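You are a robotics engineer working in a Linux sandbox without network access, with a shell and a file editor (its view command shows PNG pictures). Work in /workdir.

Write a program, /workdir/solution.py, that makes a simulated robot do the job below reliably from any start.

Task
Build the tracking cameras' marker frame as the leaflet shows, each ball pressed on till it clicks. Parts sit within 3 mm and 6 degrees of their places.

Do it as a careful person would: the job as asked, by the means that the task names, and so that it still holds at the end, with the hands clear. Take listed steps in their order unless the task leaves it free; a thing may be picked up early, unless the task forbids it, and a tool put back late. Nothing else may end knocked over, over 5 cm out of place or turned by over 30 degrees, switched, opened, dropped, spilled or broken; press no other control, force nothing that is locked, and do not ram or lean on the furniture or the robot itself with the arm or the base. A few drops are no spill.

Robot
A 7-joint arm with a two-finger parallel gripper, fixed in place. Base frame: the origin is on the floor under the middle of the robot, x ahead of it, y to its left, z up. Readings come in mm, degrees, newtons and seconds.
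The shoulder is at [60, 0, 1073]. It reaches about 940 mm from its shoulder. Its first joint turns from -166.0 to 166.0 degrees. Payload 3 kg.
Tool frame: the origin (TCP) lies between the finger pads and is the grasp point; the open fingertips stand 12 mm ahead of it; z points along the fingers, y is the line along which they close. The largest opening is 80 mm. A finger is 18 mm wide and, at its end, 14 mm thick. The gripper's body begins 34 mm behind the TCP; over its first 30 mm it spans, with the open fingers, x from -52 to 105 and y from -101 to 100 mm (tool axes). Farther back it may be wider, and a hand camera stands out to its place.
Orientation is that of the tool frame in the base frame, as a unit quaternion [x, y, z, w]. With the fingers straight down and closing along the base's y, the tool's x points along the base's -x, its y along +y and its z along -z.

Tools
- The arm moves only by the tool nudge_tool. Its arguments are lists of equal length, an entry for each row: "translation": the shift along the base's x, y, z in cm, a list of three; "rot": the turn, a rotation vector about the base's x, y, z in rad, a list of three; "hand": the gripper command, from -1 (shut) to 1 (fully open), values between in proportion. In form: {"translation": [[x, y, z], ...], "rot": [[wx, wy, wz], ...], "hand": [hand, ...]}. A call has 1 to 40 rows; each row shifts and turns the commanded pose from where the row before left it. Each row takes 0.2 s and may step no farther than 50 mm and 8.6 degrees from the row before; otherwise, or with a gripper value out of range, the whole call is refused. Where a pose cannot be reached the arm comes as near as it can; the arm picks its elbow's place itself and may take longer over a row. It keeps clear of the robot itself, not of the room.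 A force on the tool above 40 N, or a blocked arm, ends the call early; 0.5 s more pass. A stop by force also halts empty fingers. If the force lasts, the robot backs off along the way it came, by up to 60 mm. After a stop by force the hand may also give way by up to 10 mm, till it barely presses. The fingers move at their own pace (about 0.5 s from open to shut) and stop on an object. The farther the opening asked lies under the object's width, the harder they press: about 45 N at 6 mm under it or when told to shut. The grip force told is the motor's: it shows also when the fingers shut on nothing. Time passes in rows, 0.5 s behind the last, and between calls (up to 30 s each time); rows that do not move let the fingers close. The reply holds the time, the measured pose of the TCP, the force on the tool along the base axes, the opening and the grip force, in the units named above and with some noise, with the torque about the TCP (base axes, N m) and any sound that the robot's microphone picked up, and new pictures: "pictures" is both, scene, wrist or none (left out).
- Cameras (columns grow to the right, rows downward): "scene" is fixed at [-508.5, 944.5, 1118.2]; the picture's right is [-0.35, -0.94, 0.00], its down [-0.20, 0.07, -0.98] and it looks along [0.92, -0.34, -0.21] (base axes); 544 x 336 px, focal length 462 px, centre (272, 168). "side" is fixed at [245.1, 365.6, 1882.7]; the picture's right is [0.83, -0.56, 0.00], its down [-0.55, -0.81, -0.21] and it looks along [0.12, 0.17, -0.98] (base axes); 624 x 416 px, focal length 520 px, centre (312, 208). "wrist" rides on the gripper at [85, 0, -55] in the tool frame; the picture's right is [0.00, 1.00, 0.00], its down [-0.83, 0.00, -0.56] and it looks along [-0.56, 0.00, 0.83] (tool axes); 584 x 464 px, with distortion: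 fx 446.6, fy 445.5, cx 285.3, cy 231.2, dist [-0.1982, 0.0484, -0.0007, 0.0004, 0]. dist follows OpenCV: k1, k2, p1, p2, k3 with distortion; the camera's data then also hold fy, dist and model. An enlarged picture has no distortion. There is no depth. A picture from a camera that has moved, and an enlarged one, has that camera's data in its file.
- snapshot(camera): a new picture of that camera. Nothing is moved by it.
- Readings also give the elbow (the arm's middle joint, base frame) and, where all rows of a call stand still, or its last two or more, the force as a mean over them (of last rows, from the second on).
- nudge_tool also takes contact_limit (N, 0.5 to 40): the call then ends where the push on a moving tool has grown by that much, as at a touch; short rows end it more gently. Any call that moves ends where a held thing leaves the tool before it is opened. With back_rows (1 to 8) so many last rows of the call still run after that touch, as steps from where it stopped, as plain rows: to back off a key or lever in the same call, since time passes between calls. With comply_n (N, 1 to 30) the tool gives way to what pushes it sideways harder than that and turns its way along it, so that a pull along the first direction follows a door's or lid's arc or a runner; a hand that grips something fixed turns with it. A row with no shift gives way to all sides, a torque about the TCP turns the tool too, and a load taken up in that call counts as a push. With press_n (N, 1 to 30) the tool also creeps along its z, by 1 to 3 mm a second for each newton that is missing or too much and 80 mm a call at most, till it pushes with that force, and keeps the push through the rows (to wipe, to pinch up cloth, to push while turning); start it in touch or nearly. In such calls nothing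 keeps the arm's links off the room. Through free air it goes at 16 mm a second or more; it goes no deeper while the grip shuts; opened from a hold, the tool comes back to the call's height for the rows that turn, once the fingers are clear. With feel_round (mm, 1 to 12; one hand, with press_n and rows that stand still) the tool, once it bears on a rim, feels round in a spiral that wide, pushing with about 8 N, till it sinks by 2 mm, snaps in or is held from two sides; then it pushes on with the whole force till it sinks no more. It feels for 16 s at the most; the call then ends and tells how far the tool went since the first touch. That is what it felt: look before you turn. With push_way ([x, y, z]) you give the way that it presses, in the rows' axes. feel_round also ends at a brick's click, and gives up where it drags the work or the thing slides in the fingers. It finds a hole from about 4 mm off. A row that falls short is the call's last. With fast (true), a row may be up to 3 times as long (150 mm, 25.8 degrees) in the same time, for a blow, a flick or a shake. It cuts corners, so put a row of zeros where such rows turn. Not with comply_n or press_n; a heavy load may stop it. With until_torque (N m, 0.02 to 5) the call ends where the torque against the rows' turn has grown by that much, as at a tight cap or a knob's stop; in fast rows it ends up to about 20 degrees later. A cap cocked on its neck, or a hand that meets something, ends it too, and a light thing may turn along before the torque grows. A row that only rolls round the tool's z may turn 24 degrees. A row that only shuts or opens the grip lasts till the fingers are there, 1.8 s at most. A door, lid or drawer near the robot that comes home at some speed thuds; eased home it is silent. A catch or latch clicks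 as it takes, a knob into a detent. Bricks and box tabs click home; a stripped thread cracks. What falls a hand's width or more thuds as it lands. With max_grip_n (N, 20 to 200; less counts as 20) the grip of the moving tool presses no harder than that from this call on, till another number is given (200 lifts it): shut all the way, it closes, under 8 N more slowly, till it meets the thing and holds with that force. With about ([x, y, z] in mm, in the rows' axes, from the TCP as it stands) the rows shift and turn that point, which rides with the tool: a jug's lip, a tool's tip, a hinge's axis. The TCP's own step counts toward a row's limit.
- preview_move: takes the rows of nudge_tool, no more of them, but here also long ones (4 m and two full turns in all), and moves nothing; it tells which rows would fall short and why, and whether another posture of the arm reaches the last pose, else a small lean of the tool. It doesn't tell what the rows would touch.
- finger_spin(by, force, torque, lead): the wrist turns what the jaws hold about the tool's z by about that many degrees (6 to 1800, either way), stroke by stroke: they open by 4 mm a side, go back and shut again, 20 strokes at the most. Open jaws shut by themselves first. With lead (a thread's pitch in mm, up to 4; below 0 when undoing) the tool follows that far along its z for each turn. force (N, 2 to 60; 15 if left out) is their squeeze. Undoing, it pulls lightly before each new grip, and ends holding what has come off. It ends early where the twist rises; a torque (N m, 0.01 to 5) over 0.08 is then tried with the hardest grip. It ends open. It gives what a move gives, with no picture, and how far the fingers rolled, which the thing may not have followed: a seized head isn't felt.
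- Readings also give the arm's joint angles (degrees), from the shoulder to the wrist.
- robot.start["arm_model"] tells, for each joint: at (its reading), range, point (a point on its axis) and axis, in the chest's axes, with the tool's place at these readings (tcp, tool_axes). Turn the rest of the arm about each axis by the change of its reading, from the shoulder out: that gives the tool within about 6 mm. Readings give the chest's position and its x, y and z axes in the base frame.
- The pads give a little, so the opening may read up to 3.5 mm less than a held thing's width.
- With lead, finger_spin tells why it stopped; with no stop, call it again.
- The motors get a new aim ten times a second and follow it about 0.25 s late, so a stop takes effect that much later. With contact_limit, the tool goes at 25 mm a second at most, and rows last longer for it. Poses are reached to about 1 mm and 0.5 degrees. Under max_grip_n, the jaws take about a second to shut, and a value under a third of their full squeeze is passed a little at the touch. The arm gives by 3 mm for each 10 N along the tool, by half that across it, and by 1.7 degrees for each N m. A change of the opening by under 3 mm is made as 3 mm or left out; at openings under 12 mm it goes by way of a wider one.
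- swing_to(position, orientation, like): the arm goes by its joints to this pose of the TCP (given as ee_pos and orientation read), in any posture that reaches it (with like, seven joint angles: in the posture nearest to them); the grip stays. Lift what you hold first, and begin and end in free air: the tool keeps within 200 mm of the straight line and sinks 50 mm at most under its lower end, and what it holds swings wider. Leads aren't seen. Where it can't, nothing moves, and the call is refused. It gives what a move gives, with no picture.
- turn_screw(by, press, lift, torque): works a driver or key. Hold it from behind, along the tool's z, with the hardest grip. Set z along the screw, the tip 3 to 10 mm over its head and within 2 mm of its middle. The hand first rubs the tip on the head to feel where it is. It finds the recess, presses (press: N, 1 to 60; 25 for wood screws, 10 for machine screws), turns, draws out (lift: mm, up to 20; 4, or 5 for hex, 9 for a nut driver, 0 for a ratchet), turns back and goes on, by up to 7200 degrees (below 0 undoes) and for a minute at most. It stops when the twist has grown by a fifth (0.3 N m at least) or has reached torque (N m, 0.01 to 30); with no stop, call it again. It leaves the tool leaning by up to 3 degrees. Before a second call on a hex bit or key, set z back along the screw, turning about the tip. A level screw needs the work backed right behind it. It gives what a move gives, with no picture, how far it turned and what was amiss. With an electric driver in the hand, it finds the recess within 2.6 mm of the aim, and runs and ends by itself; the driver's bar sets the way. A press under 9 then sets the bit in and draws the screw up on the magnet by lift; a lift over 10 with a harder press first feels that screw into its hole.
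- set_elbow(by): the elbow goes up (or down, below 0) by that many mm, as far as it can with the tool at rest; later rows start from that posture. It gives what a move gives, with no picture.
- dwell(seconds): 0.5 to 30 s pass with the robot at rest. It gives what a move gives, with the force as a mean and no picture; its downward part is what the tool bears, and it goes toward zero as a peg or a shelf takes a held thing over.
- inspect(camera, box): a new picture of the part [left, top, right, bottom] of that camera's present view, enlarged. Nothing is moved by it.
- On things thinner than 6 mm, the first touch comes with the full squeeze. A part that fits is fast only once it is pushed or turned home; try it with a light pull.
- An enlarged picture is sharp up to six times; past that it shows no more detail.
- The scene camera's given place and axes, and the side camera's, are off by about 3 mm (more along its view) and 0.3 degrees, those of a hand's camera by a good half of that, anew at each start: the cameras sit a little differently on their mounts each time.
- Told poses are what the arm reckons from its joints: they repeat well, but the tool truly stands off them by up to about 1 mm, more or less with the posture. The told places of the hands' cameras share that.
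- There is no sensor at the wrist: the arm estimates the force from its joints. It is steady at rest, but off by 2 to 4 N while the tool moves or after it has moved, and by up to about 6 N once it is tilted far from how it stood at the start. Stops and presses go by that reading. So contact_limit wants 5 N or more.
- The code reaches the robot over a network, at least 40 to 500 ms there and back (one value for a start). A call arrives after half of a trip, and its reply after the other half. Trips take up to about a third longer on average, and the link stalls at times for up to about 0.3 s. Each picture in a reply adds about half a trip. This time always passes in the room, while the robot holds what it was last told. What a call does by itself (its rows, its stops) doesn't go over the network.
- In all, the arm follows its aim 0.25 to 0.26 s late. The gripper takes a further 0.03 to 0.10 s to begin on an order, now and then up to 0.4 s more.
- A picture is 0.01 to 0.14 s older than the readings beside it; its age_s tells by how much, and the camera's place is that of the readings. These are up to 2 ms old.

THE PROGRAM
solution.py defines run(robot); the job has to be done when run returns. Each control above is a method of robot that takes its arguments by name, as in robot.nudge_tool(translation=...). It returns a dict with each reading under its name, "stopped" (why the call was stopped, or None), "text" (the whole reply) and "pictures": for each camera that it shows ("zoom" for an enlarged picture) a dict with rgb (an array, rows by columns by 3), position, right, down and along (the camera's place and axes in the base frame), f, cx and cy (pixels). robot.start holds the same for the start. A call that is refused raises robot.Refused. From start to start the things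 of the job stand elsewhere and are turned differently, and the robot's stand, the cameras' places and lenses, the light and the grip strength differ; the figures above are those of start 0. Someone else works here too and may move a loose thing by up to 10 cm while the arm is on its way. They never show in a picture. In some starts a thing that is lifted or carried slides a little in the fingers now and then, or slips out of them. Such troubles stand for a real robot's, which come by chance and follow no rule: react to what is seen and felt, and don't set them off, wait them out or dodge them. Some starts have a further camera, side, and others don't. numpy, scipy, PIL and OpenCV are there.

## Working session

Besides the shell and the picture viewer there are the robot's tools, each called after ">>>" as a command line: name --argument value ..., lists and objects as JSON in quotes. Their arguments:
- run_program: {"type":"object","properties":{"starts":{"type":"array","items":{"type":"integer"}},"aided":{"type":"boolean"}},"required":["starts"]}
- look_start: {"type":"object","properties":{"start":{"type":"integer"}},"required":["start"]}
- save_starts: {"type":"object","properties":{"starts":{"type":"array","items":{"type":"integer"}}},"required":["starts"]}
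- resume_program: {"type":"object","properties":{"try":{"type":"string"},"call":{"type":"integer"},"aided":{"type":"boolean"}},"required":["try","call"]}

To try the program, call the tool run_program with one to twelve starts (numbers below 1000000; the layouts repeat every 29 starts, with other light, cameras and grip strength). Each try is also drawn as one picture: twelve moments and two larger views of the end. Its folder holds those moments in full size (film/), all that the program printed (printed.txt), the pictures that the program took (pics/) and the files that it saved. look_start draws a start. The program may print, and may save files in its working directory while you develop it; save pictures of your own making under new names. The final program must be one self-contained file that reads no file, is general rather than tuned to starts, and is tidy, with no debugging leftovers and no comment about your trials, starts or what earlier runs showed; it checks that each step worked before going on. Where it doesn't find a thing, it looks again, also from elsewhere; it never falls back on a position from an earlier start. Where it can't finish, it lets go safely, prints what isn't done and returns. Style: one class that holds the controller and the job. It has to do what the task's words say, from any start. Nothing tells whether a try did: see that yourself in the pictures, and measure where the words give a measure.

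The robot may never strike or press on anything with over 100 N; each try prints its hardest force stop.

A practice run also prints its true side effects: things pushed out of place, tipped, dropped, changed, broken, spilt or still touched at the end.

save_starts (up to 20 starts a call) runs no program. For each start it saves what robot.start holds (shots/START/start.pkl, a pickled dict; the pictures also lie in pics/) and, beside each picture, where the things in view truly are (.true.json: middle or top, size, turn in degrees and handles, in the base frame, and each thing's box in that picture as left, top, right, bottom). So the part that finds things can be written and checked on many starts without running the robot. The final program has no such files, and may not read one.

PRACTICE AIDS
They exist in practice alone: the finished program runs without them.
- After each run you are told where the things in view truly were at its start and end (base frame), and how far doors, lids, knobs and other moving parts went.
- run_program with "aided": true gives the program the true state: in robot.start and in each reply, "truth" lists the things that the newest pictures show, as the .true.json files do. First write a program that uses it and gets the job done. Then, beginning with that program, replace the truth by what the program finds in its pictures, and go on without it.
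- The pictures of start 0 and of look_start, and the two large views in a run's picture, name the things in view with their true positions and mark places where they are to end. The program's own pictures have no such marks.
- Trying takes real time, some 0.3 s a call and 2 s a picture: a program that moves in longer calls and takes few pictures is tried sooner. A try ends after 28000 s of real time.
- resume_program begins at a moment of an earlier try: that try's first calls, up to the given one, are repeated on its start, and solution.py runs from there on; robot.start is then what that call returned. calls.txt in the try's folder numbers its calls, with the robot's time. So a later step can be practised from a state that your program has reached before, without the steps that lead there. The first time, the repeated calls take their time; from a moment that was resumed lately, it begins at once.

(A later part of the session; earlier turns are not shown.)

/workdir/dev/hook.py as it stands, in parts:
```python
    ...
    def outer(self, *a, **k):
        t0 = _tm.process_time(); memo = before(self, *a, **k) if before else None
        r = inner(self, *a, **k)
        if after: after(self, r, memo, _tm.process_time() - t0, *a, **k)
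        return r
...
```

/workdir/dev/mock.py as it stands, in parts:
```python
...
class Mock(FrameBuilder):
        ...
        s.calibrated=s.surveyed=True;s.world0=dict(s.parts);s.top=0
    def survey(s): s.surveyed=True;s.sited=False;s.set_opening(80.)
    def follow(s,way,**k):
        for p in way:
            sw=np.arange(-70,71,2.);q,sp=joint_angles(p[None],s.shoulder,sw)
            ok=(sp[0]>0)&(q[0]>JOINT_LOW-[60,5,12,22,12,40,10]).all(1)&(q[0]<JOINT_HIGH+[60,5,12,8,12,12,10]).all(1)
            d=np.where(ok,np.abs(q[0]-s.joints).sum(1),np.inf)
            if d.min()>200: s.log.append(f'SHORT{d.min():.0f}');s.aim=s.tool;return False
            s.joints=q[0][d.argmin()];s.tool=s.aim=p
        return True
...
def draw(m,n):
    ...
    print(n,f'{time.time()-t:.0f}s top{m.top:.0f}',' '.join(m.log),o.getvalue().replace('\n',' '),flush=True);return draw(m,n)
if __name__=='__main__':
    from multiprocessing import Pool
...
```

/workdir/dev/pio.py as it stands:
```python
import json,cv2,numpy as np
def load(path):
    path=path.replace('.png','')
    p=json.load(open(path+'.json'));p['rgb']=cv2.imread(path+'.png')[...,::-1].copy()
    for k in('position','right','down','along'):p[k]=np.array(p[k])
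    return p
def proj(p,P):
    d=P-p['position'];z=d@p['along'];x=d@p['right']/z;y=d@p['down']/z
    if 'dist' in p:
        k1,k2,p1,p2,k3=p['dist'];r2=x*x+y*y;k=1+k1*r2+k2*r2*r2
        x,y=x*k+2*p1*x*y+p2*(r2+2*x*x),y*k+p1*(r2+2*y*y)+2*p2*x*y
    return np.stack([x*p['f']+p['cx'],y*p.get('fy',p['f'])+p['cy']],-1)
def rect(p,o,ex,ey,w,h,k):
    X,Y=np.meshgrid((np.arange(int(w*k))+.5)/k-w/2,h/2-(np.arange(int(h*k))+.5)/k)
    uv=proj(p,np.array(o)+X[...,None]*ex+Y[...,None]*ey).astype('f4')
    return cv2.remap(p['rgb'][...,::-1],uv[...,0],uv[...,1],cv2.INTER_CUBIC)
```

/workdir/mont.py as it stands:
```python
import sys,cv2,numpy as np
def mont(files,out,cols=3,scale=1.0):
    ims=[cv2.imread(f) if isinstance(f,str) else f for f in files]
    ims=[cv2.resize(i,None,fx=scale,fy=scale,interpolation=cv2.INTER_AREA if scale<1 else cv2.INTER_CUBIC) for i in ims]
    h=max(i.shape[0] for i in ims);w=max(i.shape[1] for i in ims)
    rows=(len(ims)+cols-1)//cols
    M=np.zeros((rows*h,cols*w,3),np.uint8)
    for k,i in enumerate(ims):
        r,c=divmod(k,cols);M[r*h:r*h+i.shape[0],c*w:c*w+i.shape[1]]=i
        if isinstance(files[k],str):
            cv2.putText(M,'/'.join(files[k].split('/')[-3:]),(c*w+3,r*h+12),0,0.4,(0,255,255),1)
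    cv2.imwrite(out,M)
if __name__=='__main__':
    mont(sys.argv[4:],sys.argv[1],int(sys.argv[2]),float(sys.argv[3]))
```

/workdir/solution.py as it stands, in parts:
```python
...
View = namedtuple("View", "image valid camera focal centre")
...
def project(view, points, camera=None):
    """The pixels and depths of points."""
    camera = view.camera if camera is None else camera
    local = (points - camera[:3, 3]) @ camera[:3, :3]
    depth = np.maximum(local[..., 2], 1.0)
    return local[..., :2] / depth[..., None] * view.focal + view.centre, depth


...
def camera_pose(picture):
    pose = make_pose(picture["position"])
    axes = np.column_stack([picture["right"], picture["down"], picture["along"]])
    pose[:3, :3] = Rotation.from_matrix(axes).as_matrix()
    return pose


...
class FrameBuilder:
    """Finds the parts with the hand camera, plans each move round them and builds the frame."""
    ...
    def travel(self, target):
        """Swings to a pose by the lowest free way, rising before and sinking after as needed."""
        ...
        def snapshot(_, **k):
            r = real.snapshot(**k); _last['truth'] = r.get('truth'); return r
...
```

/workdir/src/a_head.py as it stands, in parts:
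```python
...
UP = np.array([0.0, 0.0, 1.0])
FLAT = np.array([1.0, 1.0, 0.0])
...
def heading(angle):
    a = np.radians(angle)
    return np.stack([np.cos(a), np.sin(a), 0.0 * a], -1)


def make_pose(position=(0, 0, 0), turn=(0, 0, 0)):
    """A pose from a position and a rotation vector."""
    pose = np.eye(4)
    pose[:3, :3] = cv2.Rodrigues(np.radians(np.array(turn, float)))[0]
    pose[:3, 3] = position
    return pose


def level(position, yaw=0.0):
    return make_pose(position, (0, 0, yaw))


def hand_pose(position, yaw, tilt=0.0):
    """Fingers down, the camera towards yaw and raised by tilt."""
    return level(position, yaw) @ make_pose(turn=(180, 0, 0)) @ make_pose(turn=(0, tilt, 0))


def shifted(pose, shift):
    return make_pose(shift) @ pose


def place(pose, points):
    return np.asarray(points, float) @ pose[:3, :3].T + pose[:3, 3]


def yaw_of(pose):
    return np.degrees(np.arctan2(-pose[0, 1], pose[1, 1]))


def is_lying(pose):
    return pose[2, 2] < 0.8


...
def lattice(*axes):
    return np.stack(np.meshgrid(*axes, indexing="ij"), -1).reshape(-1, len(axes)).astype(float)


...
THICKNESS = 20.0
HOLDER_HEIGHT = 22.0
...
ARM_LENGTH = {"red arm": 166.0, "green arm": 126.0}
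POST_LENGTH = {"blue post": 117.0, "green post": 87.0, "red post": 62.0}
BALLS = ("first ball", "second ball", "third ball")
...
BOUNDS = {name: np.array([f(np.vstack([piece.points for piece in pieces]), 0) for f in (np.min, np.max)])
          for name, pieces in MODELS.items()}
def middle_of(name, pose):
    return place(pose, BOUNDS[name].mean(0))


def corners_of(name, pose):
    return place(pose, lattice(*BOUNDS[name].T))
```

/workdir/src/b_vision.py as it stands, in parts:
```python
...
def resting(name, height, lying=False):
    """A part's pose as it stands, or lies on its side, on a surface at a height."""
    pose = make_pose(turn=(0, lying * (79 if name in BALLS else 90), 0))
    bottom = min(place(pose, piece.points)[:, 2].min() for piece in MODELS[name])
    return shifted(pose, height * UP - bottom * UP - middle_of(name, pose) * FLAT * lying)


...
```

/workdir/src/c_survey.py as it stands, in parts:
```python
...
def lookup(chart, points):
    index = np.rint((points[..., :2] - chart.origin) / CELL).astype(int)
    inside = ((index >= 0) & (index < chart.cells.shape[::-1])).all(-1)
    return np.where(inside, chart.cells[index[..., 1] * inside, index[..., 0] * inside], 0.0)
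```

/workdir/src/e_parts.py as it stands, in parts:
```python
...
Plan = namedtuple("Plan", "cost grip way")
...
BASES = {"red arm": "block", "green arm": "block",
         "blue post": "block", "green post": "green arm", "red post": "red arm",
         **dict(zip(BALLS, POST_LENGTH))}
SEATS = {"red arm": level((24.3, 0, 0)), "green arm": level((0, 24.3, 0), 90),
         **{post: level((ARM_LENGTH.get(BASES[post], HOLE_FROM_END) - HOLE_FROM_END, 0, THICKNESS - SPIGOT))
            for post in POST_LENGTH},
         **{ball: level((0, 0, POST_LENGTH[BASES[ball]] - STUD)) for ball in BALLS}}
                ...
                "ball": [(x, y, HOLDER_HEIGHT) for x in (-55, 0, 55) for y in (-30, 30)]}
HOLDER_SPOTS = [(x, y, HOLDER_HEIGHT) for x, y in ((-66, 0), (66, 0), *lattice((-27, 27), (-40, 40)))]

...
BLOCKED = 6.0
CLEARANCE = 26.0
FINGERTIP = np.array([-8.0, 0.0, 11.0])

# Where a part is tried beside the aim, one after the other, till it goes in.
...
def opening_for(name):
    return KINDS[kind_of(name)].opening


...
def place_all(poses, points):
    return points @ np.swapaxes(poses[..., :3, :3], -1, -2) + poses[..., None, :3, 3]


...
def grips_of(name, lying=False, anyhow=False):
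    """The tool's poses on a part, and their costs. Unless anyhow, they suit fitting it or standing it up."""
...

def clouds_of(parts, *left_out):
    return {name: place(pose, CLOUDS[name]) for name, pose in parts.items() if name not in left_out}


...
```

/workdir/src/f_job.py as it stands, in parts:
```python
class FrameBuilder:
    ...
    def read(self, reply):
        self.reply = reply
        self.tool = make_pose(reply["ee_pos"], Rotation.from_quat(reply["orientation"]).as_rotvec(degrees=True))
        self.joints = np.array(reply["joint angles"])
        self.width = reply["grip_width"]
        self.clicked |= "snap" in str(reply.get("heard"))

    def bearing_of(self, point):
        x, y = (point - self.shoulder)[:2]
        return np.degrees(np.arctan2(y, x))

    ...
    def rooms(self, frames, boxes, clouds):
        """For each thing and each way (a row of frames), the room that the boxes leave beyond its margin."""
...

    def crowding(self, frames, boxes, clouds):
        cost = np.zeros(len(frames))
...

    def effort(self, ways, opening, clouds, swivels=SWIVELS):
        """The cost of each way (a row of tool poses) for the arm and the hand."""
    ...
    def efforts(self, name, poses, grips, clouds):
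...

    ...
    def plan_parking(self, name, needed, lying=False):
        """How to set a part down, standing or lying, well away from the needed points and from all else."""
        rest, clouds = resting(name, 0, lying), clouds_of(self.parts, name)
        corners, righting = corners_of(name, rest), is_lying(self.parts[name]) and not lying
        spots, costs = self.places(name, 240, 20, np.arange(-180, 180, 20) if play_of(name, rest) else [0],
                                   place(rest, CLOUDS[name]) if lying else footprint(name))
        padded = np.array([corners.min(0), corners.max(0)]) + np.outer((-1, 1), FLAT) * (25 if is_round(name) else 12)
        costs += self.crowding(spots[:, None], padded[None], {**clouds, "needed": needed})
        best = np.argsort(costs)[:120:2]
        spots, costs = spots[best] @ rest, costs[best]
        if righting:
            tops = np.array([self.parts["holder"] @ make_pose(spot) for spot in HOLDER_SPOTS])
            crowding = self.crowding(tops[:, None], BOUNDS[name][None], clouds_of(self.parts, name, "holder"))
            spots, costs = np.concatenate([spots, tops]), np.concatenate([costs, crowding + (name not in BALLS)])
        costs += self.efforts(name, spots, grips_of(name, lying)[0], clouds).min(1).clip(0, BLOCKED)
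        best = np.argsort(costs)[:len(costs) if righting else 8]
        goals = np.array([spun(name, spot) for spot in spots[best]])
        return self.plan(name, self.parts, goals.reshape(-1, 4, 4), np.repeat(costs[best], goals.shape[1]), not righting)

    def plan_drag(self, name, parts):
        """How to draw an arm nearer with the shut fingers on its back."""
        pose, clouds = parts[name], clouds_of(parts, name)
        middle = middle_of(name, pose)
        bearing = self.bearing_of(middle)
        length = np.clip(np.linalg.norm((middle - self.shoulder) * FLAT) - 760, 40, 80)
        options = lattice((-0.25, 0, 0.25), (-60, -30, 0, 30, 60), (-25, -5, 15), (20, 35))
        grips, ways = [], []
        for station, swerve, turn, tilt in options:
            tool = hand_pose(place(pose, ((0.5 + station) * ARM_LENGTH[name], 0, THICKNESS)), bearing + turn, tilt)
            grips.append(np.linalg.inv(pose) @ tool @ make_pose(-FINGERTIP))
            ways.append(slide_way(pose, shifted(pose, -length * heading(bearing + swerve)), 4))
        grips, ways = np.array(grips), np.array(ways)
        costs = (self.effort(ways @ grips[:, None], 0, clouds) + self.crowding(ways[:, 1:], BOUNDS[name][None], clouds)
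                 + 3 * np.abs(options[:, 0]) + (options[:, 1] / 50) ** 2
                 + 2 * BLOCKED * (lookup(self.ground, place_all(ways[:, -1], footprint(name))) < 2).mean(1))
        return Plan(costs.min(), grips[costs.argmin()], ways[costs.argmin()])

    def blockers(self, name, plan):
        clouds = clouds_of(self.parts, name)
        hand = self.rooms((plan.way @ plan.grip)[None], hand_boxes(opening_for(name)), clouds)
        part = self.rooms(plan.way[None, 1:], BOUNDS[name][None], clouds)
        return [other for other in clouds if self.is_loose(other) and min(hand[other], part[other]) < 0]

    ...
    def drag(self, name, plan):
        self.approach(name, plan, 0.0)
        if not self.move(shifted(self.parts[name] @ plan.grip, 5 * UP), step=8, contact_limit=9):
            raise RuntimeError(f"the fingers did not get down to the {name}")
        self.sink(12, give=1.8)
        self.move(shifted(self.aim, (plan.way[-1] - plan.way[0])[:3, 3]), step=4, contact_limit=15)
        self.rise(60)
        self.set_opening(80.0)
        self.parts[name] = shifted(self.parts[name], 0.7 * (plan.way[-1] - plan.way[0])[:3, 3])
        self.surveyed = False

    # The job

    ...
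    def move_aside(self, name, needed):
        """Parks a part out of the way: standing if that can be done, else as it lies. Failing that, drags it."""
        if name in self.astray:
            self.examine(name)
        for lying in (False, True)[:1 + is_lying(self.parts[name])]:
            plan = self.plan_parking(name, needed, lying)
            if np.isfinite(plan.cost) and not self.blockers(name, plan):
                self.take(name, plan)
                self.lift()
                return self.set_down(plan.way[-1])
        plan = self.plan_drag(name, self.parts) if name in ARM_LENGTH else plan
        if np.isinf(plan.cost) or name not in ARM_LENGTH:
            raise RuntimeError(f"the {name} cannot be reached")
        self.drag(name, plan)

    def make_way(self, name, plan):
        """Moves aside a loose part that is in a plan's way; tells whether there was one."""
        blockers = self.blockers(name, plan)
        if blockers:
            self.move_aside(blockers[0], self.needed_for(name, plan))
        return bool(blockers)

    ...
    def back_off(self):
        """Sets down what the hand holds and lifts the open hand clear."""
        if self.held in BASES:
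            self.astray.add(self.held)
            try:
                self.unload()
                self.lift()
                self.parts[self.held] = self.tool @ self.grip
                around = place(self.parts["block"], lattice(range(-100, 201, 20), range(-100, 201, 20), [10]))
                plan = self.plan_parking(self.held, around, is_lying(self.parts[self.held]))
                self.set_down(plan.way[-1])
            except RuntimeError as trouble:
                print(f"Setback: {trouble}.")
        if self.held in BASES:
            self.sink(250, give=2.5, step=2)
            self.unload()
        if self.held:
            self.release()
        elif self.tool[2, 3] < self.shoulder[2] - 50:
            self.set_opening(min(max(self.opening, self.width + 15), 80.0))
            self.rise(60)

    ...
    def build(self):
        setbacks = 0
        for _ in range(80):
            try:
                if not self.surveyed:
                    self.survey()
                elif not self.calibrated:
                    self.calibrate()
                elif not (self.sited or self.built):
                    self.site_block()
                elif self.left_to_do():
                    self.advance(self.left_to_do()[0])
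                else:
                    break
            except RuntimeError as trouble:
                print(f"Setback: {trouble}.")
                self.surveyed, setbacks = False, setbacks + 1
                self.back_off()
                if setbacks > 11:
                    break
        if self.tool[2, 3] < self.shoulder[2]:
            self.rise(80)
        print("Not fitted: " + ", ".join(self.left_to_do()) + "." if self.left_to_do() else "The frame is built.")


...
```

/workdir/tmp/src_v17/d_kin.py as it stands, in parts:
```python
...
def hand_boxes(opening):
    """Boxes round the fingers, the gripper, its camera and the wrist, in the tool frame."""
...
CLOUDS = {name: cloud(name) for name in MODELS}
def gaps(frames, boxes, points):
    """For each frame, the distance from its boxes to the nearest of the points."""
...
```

View /workdir/tmp/a.png

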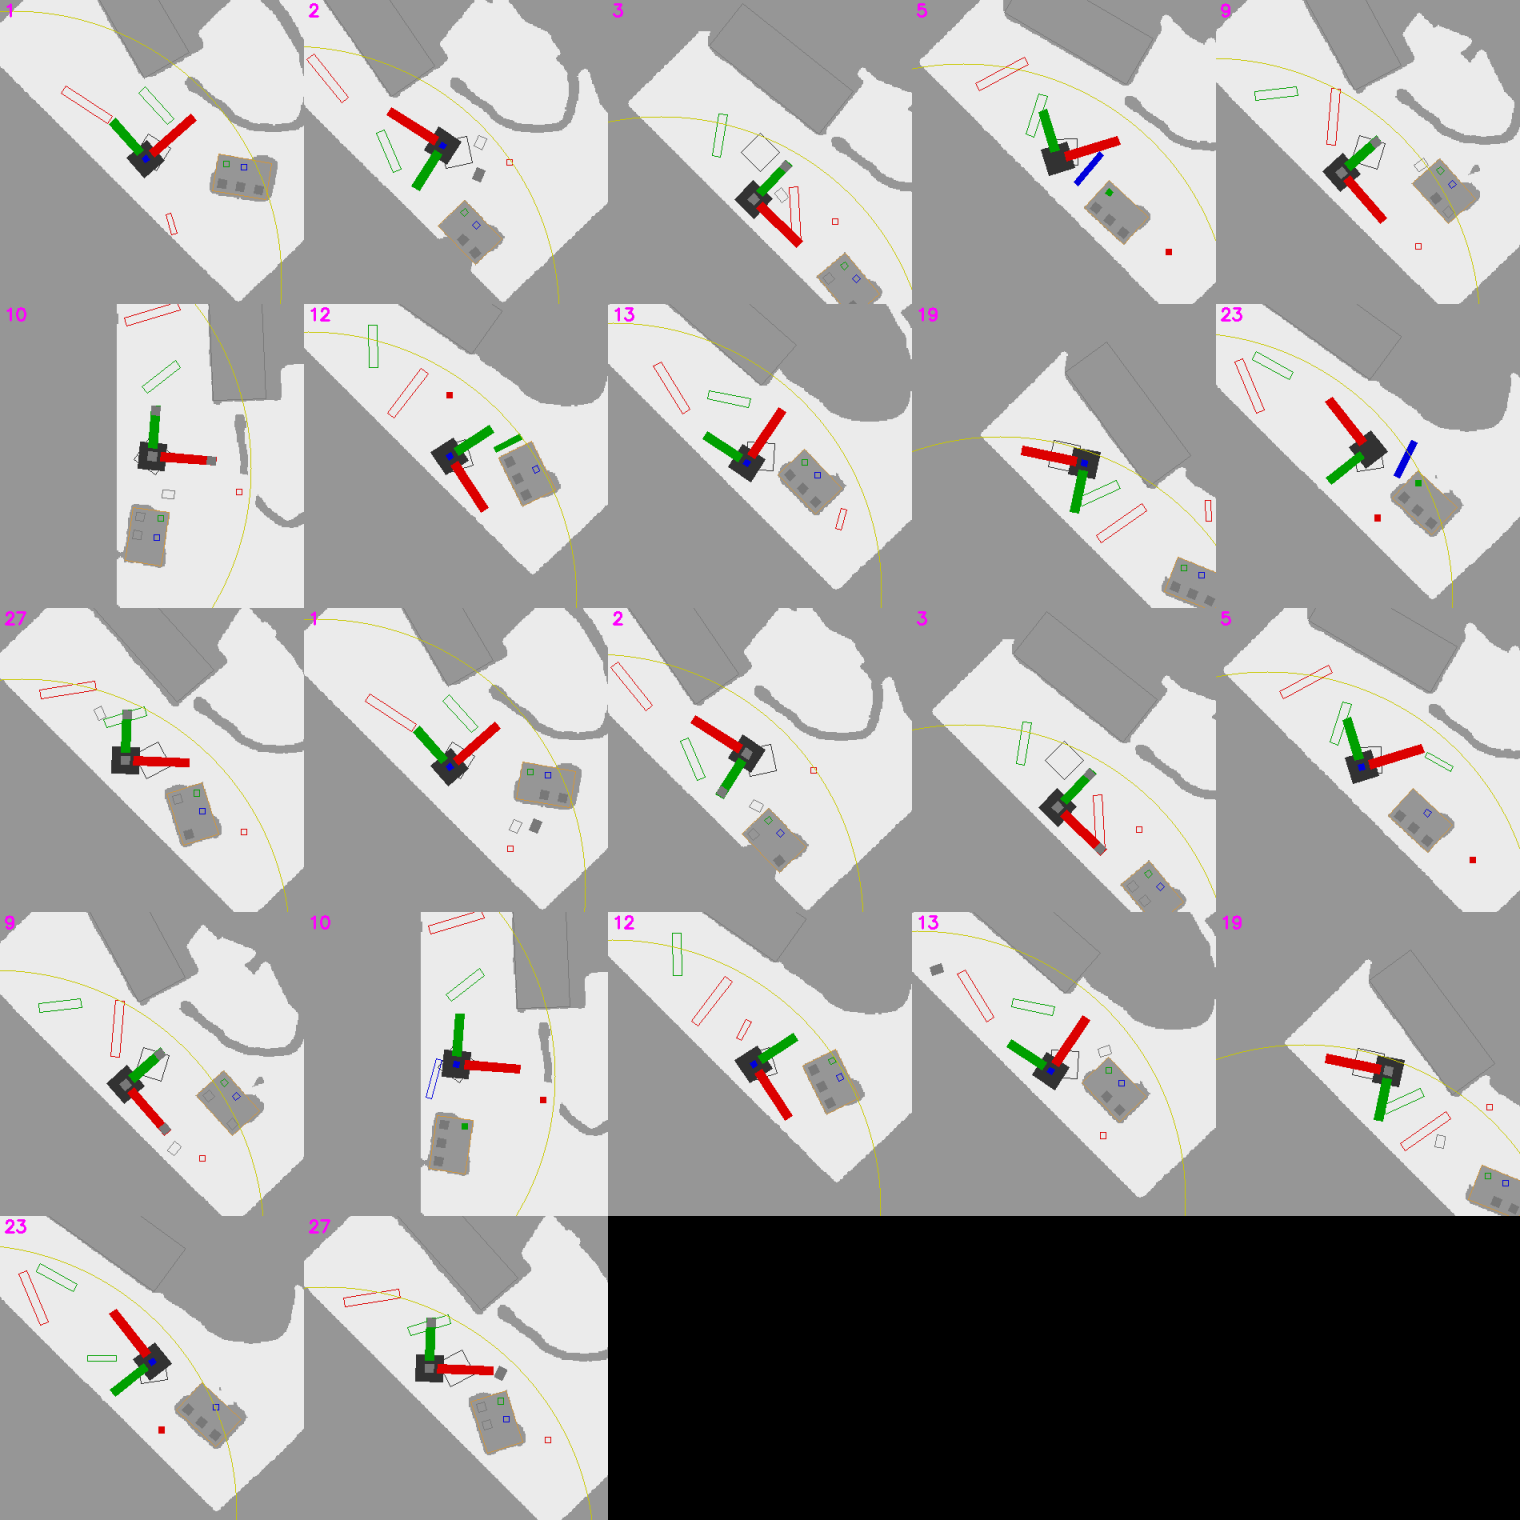

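```bash
cd /workdir && python - <<'E'
def sub(f,a,b,n=1):
    s=open(f).read(); assert s.count(a)==1,(f,a,s.count(a)); open(f,'w').write(s.replace(a,b))
def cut(f,a,b,new):
    s=open(f).read(); i=s.index(a); j=s.index(b,i); open(f,'w').write(s[:i]+new+s[j:])
E_,F='src/e_parts.py','src/f_job.py'
sub(E_,"HOLDER_SPOTS = [(x, y, HOLDER_HEIGHT) for x, y in ((-66, 0), (66, 0), *lattice((-27, 27), (-40, 40)))]",
 "HOLDER_SPOTS = [*lattice((-67, -27, 0, 27, 67), (-45, 45), [HOLDER_HEIGHT]), *lattice((-67, 67), [0], [HOLDER_HEIGHT])]")
sub(E_,"FINGERTIP = np.array([-8.0, 0.0, 11.0])\n","")
sub(E_,'''def clouds_of(''','''def presses_of(name, pose, bearing):
    """The poses of the shut fingers on the back of an arm or of a lying post, in its frame, and their costs."""
    length = np.ptp(BOUNDS[name], axis=0).max()
    if name in ARM_LENGTH:
        options = [((station * length, 0, THICKNESS), bearing + turn, tilt, 3 * abs(station - 0.5))
                   for station, turn, tilt in lattice((0.25, 0.5, 0.75), (-25, -5, 15), (20, 35))]
    else:
        options = [((-8.4, aside, station * length), yaw_of(pose) + turn, tilt, 3 * abs(station - 0.55) + abs(aside) / 5)
                   for station, aside, turn, tilt in lattice((0.35, 0.55, 0.75), (-5, 0, 5), range(0, 360, 30), (0, 25))
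                   if tilt == 0 or abs(heading(turn)[0]) > 0.8]
    tools = [hand_pose(place(pose, spot), yaw, tilt) @ make_pose((8, 0, -11) if tilt else (0, 0, -12))
             for spot, yaw, tilt, _ in options]
    return np.linalg.inv(pose) @ tools, np.array([option[-1] for option in options])


def clouds_of(''')
cut(F,"    def plan_drag(","    def blockers(",'''    def plan_drag(self, name, parts):
        """How to draw an arm nearer, or a lying post along its axis, with the shut fingers on its back."""
        pose, clouds = parts[name], clouds_of(parts, name)
        outward = (middle_of(name, pose) - self.shoulder) * FLAT
        bearing = self.bearing_of(middle_of(name, pose))
        if name in ARM_LENGTH:
            swerves = np.linspace(-60, 60, 5)
            shifts = -np.clip(np.linalg.norm(outward) - 760, 40, 80) * heading(bearing + swerves)
            costs = (swerves / 50) ** 2
        else:
            shifts = np.outer((-45, 45, -80, 80, -120, 120), heading(yaw_of(pose)))
            costs = np.linalg.norm(shifts, axis=1) / 100
        ways = np.array([[shifted(pose, shift * t) for t in np.linspace(0, 1, 4)] for shift in shifts])
        costs += self.crowding(ways[:, 1:], BOUNDS[name][None], clouds)
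        costs += 2 * BLOCKED * (lookup(self.ground, place_all(ways[:, -1], CLOUDS[name])) < 2).mean(1)
        if is_lying(pose):
            costs += self.efforts(name, ways[:, -1], grips_of(name, True, True)[0], clouds).min(1).clip(0, BLOCKED)
        grips, grip_costs = presses_of(name, pose, bearing)
        costs = costs[:, None] + grip_costs + [self.effort(way @ grips[:, None], 0, clouds) for way in ways]
        way, grip = np.unravel_index(np.argmin(costs), costs.shape)
        return Plan(costs.min(), grips[grip], ways[way])

''')
sub(F,'''        plan = self.plan_drag(name, self.parts) if name in ARM_LENGTH else plan
        if np.isinf(plan.cost) or name not in ARM_LENGTH:
            raise RuntimeError(f"the {name} cannot be reached")
        self.drag(name, plan)
''','''        if name in ARM_LENGTH or name in POST_LENGTH and lying:
            plan = self.plan_drag(name, self.parts)
            if np.isfinite(plan.cost) and not self.blockers(name, plan, 0):
                return self.drag(name, plan)
        raise RuntimeError(f"the {name} cannot be reached")
''')
sub(F,"def blockers(self, name, plan):","def blockers(self, name, plan, opening):")
sub(F,"hand = self.rooms((plan.way @ plan.grip)[None], hand_boxes(opening_for(name)), clouds)","hand = self.rooms((plan.way @ plan.grip)[None], hand_boxes(opening), clouds)")
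sub(F,"not self.blockers(name, plan):","not self.blockers(name, plan, opening_for(name)):")
sub(F,"blockers = self.blockers(name, plan)","blockers = self.blockers(name, plan, opening_for(name))")
sub(F,'''        self.surveyed = False

    # The job''','''        self.astray |= {name} & POST_LENGTH.keys()
        self.surveyed = False

    # The job''')
sub(F,'''        best = np.argsort(costs)[:120:2]
        spots, costs = spots[best] @ rest, costs[best]
''','''        best = np.argsort(costs)[:600:2 if lying else 10]
        spots, costs = spots[best] @ rest, costs[best]
''')
sub(F,"grips_of(name, lying)[0], clouds).min(1).clip(0, BLOCKED)\n        best","grips_of(name, lying)[0][:1 if lying else None], clouds).min(1).clip(0, BLOCKED)\n        best")
sub(F,"[:600:2 if lying else 10]","[:400 if lying else 100]")
sub(F,"best = np.argsort(costs)[:len(costs) if righting else 8]","best = np.argsort(costs)[:len(costs) if righting else 40 if lying else 8]")
sub(F,"np.argsort(costs)[:400 if lying else 100]","np.argsort(costs)[:600 if lying else 60]")
E
cd dev; sed -i "s/    def survey(s): s.surveyed=True/    def survey(s): s.log.append('S');s.surveyed=True/; s/s.log.append(f'SHORT{d.min():.0f}')/s.log.append('SHORT')/" mock.py; timeout 575 python mock.py 102 105 109 110 112 123 201 213 227 301 302 303 305 309 310 312 313 319 323 327 2>&1 | sed 's/Setback: //g; s/The frame is built./OK/' | cut -c1-200
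```

```text
2 19s top176 gap40 S firstb:1.6/t-27 PARKlie firstb:1.1/t62 PARKtop firstb:0.5/t10 fell first ball. OK 
5 38s top75 gap5 S DRAG bluepo:3.3/t0 S bluepo:1.8/t69 PARK bluepo:0.1/t10 fell blue post. OK 
9 19s top176 gap9 S second:2.7/t-8 PARKlie second:1.0/t62 PARKtop second:0.6/t10 fell second ball. OK 
10 25s top175 gap40 S thirdb:1.0/t89 PARKlie thirdb:1.0/t58 PARKtop thirdb:0.6/t10 fell third ball. OK 
23 125s top75 gap26 S S S SHORT S SHORT S SHORT S SHORT S SHORT S SHORT S SHORT S SHORT S SHORT fell blue post. the blue post cannot be reached. the blue post cannot be reached. the blue post cannot b
1 15s top176 gap62 S firstb:1.0/t62 PARKtop firstb:0.5/t10 fell first ball. OK 
13 25s top176 gap8 S firstb:2.9/t9 PARKlie firstb:2.2/t62 PARKtop firstb:0.5/t10 fell first ball. OK 
27 57s top176 gap6 S S S S S S S S SHORT S SHORT S SHORT S SHORT fell third ball. the third ball cannot be reached. the third ball cannot be reached. the third ball cannot be reached. the third ball c
1 58s top176 gap5 S S S S S S SHORT S SHORT S SHORT S SHORT S SHORT S SHORT fell second ball. the second ball cannot be reached. the second ball cannot be reached. the second ball cannot be reached. t
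12 319s top75 gap17 S DRAG greenp:3.3/t-30 S DRAG greenp:7.0/t-30 S DRAG greenp:7.1/t-30 S DRAG greenp:7.0/t-30 S DRAG greenp:7.1/t-30 S DRAG greenp:7.0/t-30 S DRAG greenp:7.1/t-30 S DRAG greenp:7.0/t
2 27s top176 gap90 S thirdb:1.1/t-69 PARKlie thirdb:0.9/t62 PARKtop thirdb:0.8/t10 fell third ball. OK 
5 23s top75 gap23 S redpos:0.5/t80 PARKlie redpos:1.1/t73 PARKtop redpos:0.1/t10 fell red post. OK 
9 21s top97 gap14 S bluepo:3.3/t78 PARK bluepo:0.1/t10 fell blue post. OK 
10 27s top74 gap20 S greenp:1.1/t80 PARKlie greenp:0.1/t73 PARK greenp:0.0/t10 fell green post. OK 
12 67s top75 gap2 S S S S S SHORT S SHORT S SHORT S SHORT S SHORT S SHORT S SHORT fell first ball. the first ball cannot be reached. the first ball cannot be reached. the first ball cannot be reached.
13 60s top176 gap2 S S S S S S S SHORT S SHORT S SHORT S SHORT S SHORT fell second ball. the second ball cannot be reached. the second ball cannot be reached. the second ball cannot be reached. the se
```

```bash
cd /workdir/dev && cat > mkstates.py <<'E'
from mock import *
import io,contextlib
def go(n):
    m=Mock(n);out={}
    ins=Mock.insert
    def insert(nm,p): out[nm]=(dict(m.parts),set(m.built),p.way.copy());ins(m,nm,p)
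    m.insert=insert
    with contextlib.redirect_stdout(io.StringIO()): m.build()
    return n,out
from multiprocessing import Pool
with Pool(2) as P: pickle.dump(dict(P.map(go,[1,2,3,5,9,10,12,13,19,23,27],1)),open('/workdir/tmp/states.pkl','wb'))
E
python mkstates.py; cat > t12.py <<'E'
from mock import *
S=pickle.load(open('/workdir/tmp/states.pkl','rb'))
def case(k,kind):
    rng=np.random.default_rng(k);n=sorted(S)[k%len(S)];m=Mock(n)
    nm=list(BALLS if kind=='ball' else POST_LENGTH)[rng.integers(3)];m.parts,m.built,way=S[n][nm];m.parts=dict(m.parts)
    if kind=='ball':
        for b in BALLS:
            if b not in m.built and b!=nm: m.parts[b]=m.parts[BASES[b]]@SEATS[b];m.built.add(b)
    cl=clouds_of(m.parts,nm);allp=np.vstack(list(cl.values()));allp=allp[allp[:,2]<800]
    def gap(P):
        if kind=='ball': return np.linalg.norm((allp-place(P,18.5*UP))*FLAT,axis=1).min()-12.5 if gaps(P[None],np.array([[(-5,-7,0),(5,7,8)]]),allp)[0]>0 else 0
        return gaps(P[None],BOUNDS[nm][None],allp)[0]
    while True:
        t=rng.random();c=way[0][:3,3]*t+way[1][:3,3]*(1-t)+rng.normal(size=3)*40
        P=level((*c[:2],774),rng.random()*360)@resting(nm,0,True)
        if lookup(m.ground,corners_of(nm,P)).min()>0 and gap(P)>1: break
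    d=heading(rng.random()*360) if kind=='ball' else P[:3,1]*rng.choice([-1,1])
    for _ in range(int(rng.random()*(70 if kind=='ball' else 40))):
        Q=shifted(P,d)
        if gap(Q)<1 or lookup(m.ground,corners_of(nm,Q)).min()<=0 and gap(Q)>20: break
        P=Q
    m.parts[nm]=P;m.world0=dict(m.parts);return m,nm,gap(P)
if __name__=='__main__':
  for kind in sys.argv[1:]:
    bad=[];res=[]
    for k in range(100):
        m,nm,g=case(k,kind);cl=clouds_of(m.parts,nm);P=m.parts[nm]
        e=m.efforts(nm,P[None],grips_of(nm,True,True)[0],cl).min();r='take'
        if e>=BLOCKED:
            r='no'
            if kind=='post':
                p=m.plan_drag(nm,m.parts)
                if np.isfinite(p.cost) and not m.blockers(nm,p,0) and m.efforts(nm,p.way[-1:],grips_of(nm,True,True)[0],cl).min()<BLOCKED: r='drag'
        res.append(r)
        if r=='no': bad.append(cv2.resize(draw(m,k)[70:310,70:310],None,fx=1.3,fy=1.3));cv2.putText(bad[-1],f'{k} {nm[:3]} g{g:.0f} {e:.0f}',(5,20),0,0.6,(255,0,255),2)
    print(kind,{r:res.count(r) for r in set(res)})
    if bad: mont(bad[:15],f'/workdir/tmp/{kind}.png',5,1)
E
time python t12.py ball post
```

```text
ball {'take': 75, 'no': 25}
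post {'drag': 14, 'take': 63, 'no': 23}
real	1m7.745s
user	1m5.803s
sys	0m2.099s
```

View /workdir/tmp/ball.png

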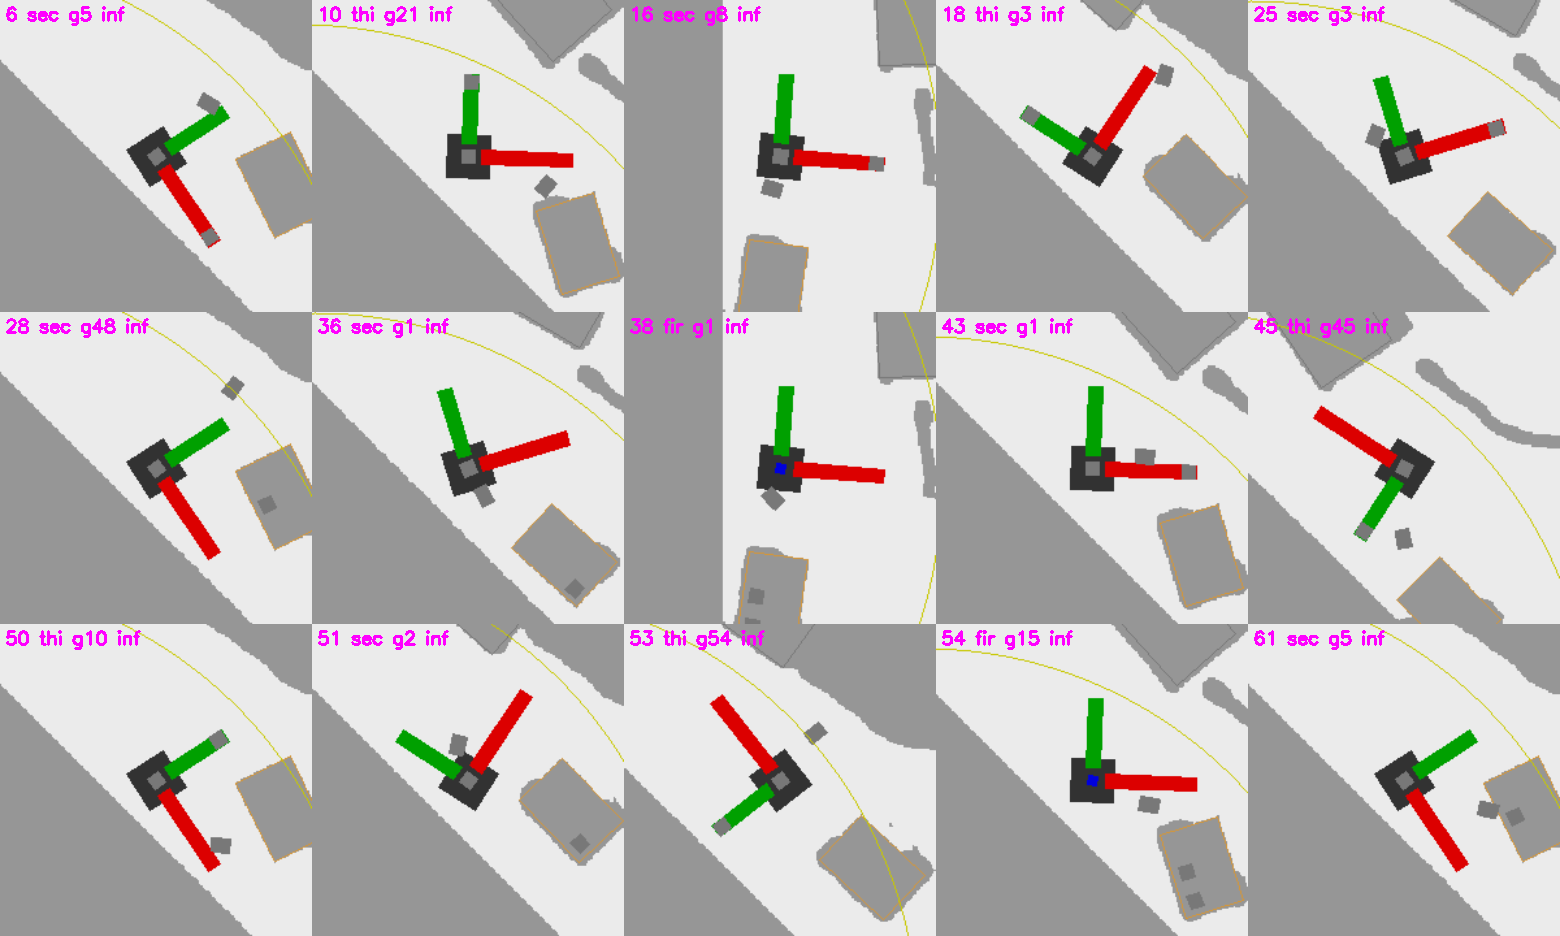

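View /workdir/tmp/post.png

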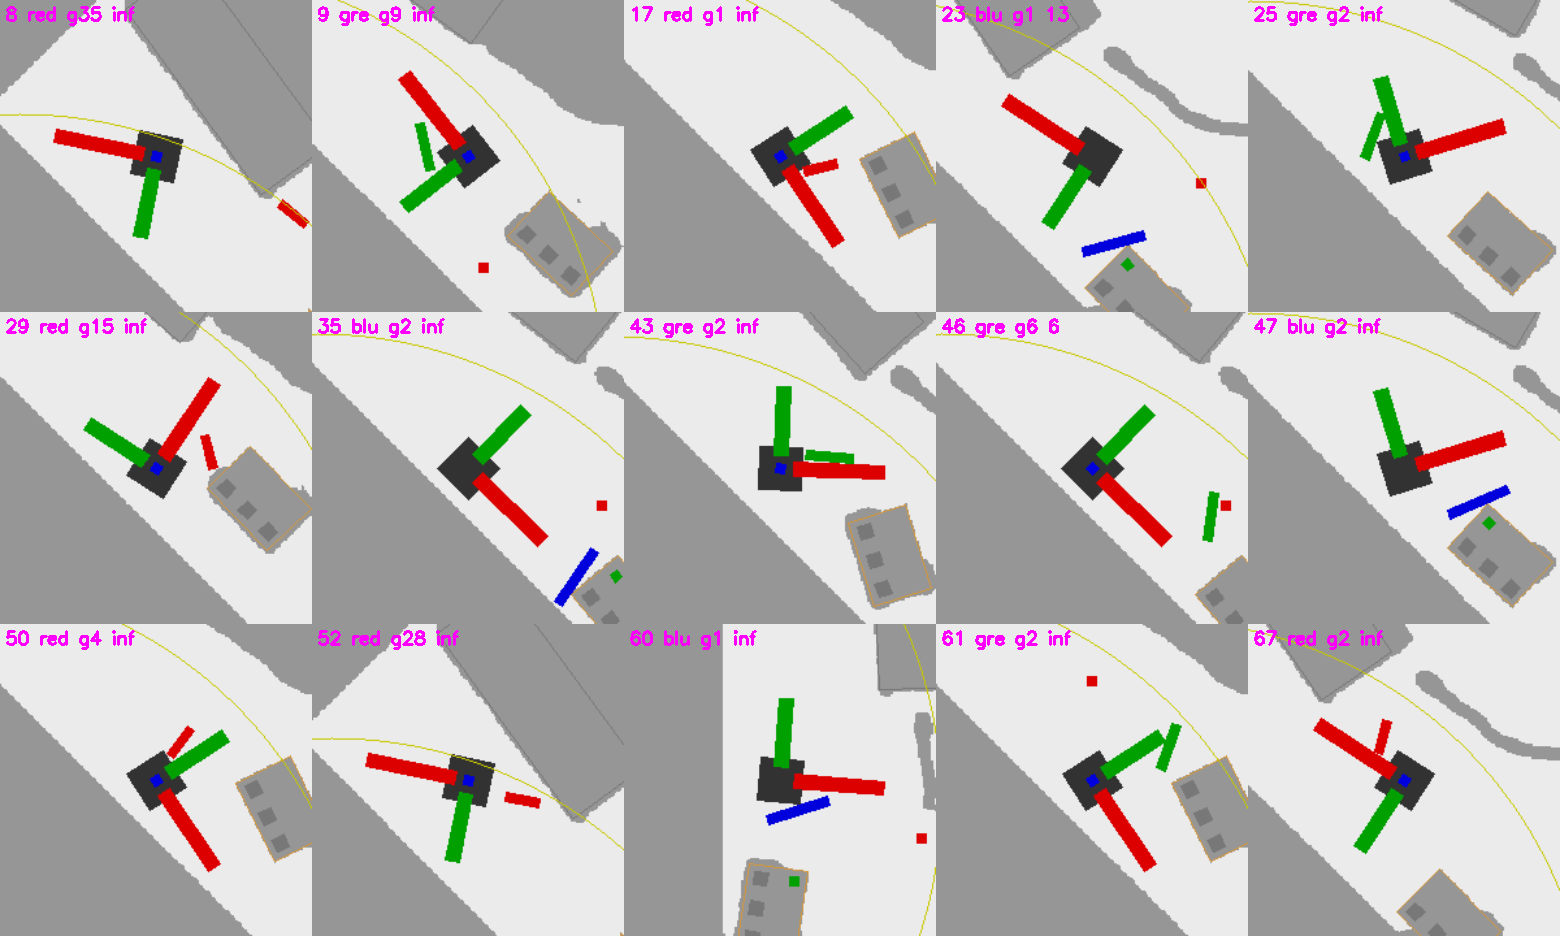

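```bash
cd /workdir && cat src/[a-f]_*.py > solution.py && cat >> solution.py <<'E'

def run(robot):
    import pickle
    b = FrameBuilder(robot); out = []
    eye = np.array(robot.start['pictures']['scene']['position']); at = b.tool[:3, 3] + [0, 0, -30]
    to_eye = np.degrees(np.arctan2(*(eye - at)[[1, 0]]))
    for yaw in (to_eye + 90, to_eye, to_eye + 180, to_eye + 270):
        try: b.travel(hand_pose(at, yaw, 0))
        except RuntimeError as e: print(e); continue
        p = robot.snapshot(camera='scene')['pictures']['scene']
        v = View(None, None, camera_pose(p), p['f'], np.array([p['cx'], p['cy']]))
        c, d = project(v, place(b.tool, (0, 0, -90))); h = 135 * p['f'] / d
        z = robot.inspect(camera='scene', box=[int(c[0] - h), max(int(c[1] - h), 0), int(c[0] + h), int(c[1] + h)])['pictures']['zoom']
        out.append((b.tool, z, b.width, b.joints))
    pickle.dump(out, open('hand.pkl', 'wb'))
E
```

```text
(no output)
```

>>> run_program --starts '[0]' --aided true

```text
start 0: the program crashed; ended at 2 s after 3 calls; force stops 0; side effects: none; picture: runs/018_start0/film.png
truly, at the start (base frame, mm): corner block middle [337.0, 597.0, 784.0], turned -24.0 degrees; red arm middle [214.0, 697.0, 784.0], turned -82.0 degrees; green arm middle [396.0, 721.0, 784.0], turned -33.0 degrees; green post middle [530.0, 498.0, 823.0], turned -61.0 degrees; blue post middle [557.0, 450.0, 838.0], turned -61.0 degrees; red post middle [641.0, 303.0, 805.0], turned -98.0 degrees; marker ball middle [531.0, 373.0, 811.0], turned -61.0 degrees; marker ball middle [504.0, 421.0, 811.0], turned -61.0 degrees; marker ball middle [477.0, 469.0, 811.0], turned -61.0 degrees
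truly, at the end (base frame, mm): corner block middle [337.0, 597.0, 784.0], turned -24.0 degrees; red arm middle [214.0, 697.0, 784.0], turned -82.0 degrees; green arm middle [396.0, 721.0, 784.0], turned -33.0 degrees; green post middle [530.0, 498.0, 823.0], turned -61.0 degrees; blue post middle [557.0, 450.0, 838.0], turned -61.0 degrees; red post middle [641.0, 303.0, 805.0], turned -98.0 degrees; marker ball middle [531.0, 373.0, 811.0], turned -61.0 degrees; marker ball middle [504.0, 421.0, 811.0], turned -61.0 degrees; marker ball middle [477.0, 469.0, 811.0], turned -61.0 degrees
Traceback (most recent call last):
  File "solution.py", line 1602, in run
    z = robot.inspect(camera='scene', box=[int(c[0] - h), max(int(c[1] - h), 0), int(c[0] + h), int(c[1] + h)])['pictures']['zoom']
        ~~~~~~~~~~~~~^^^^^^^^^^^^^^^^^^^^^^^^^^^^^^^^^^^^^^^^^^^^^^^^^^^^^^^^^^^^^^^^^^^^^^^^^^^^^^^^^^^^^^^^^^
Refused: 579 is not a number from 0 to 544
```

```bash
cd /workdir && sed -i 's/at = b.tool\[:3, 3\] + \[0, 0, -30\]/at = np.array([130., 600, 990])/' solution.py
```

```text
(no output)
```

>>> run_program --starts '[0]' --aided true

```text
start 0: the program ran to its end; ended at 18 s after 21 calls; force stops 0; side effects: none; picture: runs/019_start0/film.png
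truly, at the start (base frame, mm): corner block middle [337.0, 597.0, 784.0], turned -24.0 degrees; red arm middle [214.0, 697.0, 784.0], turned -82.0 degrees; green arm middle [396.0, 721.0, 784.0], turned -33.0 degrees; green post middle [530.0, 498.0, 823.0], turned -61.0 degrees; blue post middle [557.0, 450.0, 838.0], turned -61.0 degrees; red post middle [641.0, 303.0, 805.0], turned -98.0 degrees; marker ball middle [531.0, 373.0, 811.0], turned -61.0 degrees; marker ball middle [504.0, 421.0, 811.0], turned -61.0 degrees; marker ball middle [477.0, 469.0, 811.0], turned -61.0 degrees
truly, at the end (base frame, mm): corner block middle [337.0, 597.0, 784.0], turned -24.0 degrees; red arm middle [214.0, 697.0, 784.0], turned -82.0 degrees; green arm middle [396.0, 721.0, 784.0], turned -33.0 degrees; green post middle [530.0, 498.0, 823.0], turned -61.0 degrees; blue post middle [557.0, 450.0, 838.0], turned -61.0 degrees; red post middle [641.0, 303.0, 805.0], turned -98.0 degrees; marker ball middle [531.0, 373.0, 811.0], turned -61.0 degrees; marker ball middle [504.0, 421.0, 811.0], turned -61.0 degrees; marker ball middle [477.0, 469.0, 811.0], turned -61.0 degrees
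there is no free way for the hand
```

```bash
cd /workdir/dev && cat > t13.py <<'E'
from off import *
ims=[]
for tool,z,w,q in pickle.load(open(sorted(glob.glob('/workdir/runs/019*/hand.pkl'))[-1],'rb')):
    im=z['rgb'][...,::-1].copy();im=(255*(im/255.)**0.7).astype('u1');v=View(None,None,camera_pose(z),z['f'],np.array([z['cx'],z['cy']]))
    for b in hand_boxes(w):
        c=lattice(*b.T);px=project(v,place(tool,c))[0]
        for i in range(8):
            for j in range(i):
                if (c[i]!=c[j]).sum()==1: cv2.line(im,tuple(px[i].round().astype(int).tolist()),tuple(px[j].round().astype(int).tolist()),(0,0,255),1)
    print(im.shape,q.round());ims.append(cv2.resize(im,(700,700),interpolation=cv2.INTER_AREA))
mont(ims,'/workdir/tmp/a.png',2,1)
E
python t13.py
```

```text
(336, 544, 3) [ 81.  15.   2. 112.  -0.  54.  22.]
(336, 544, 3) [ 78.  14.   5. 112.  -1.  54. -68.]
(336, 544, 3) [  79.   14.    4.  112.   -1.   54. -158.]
```

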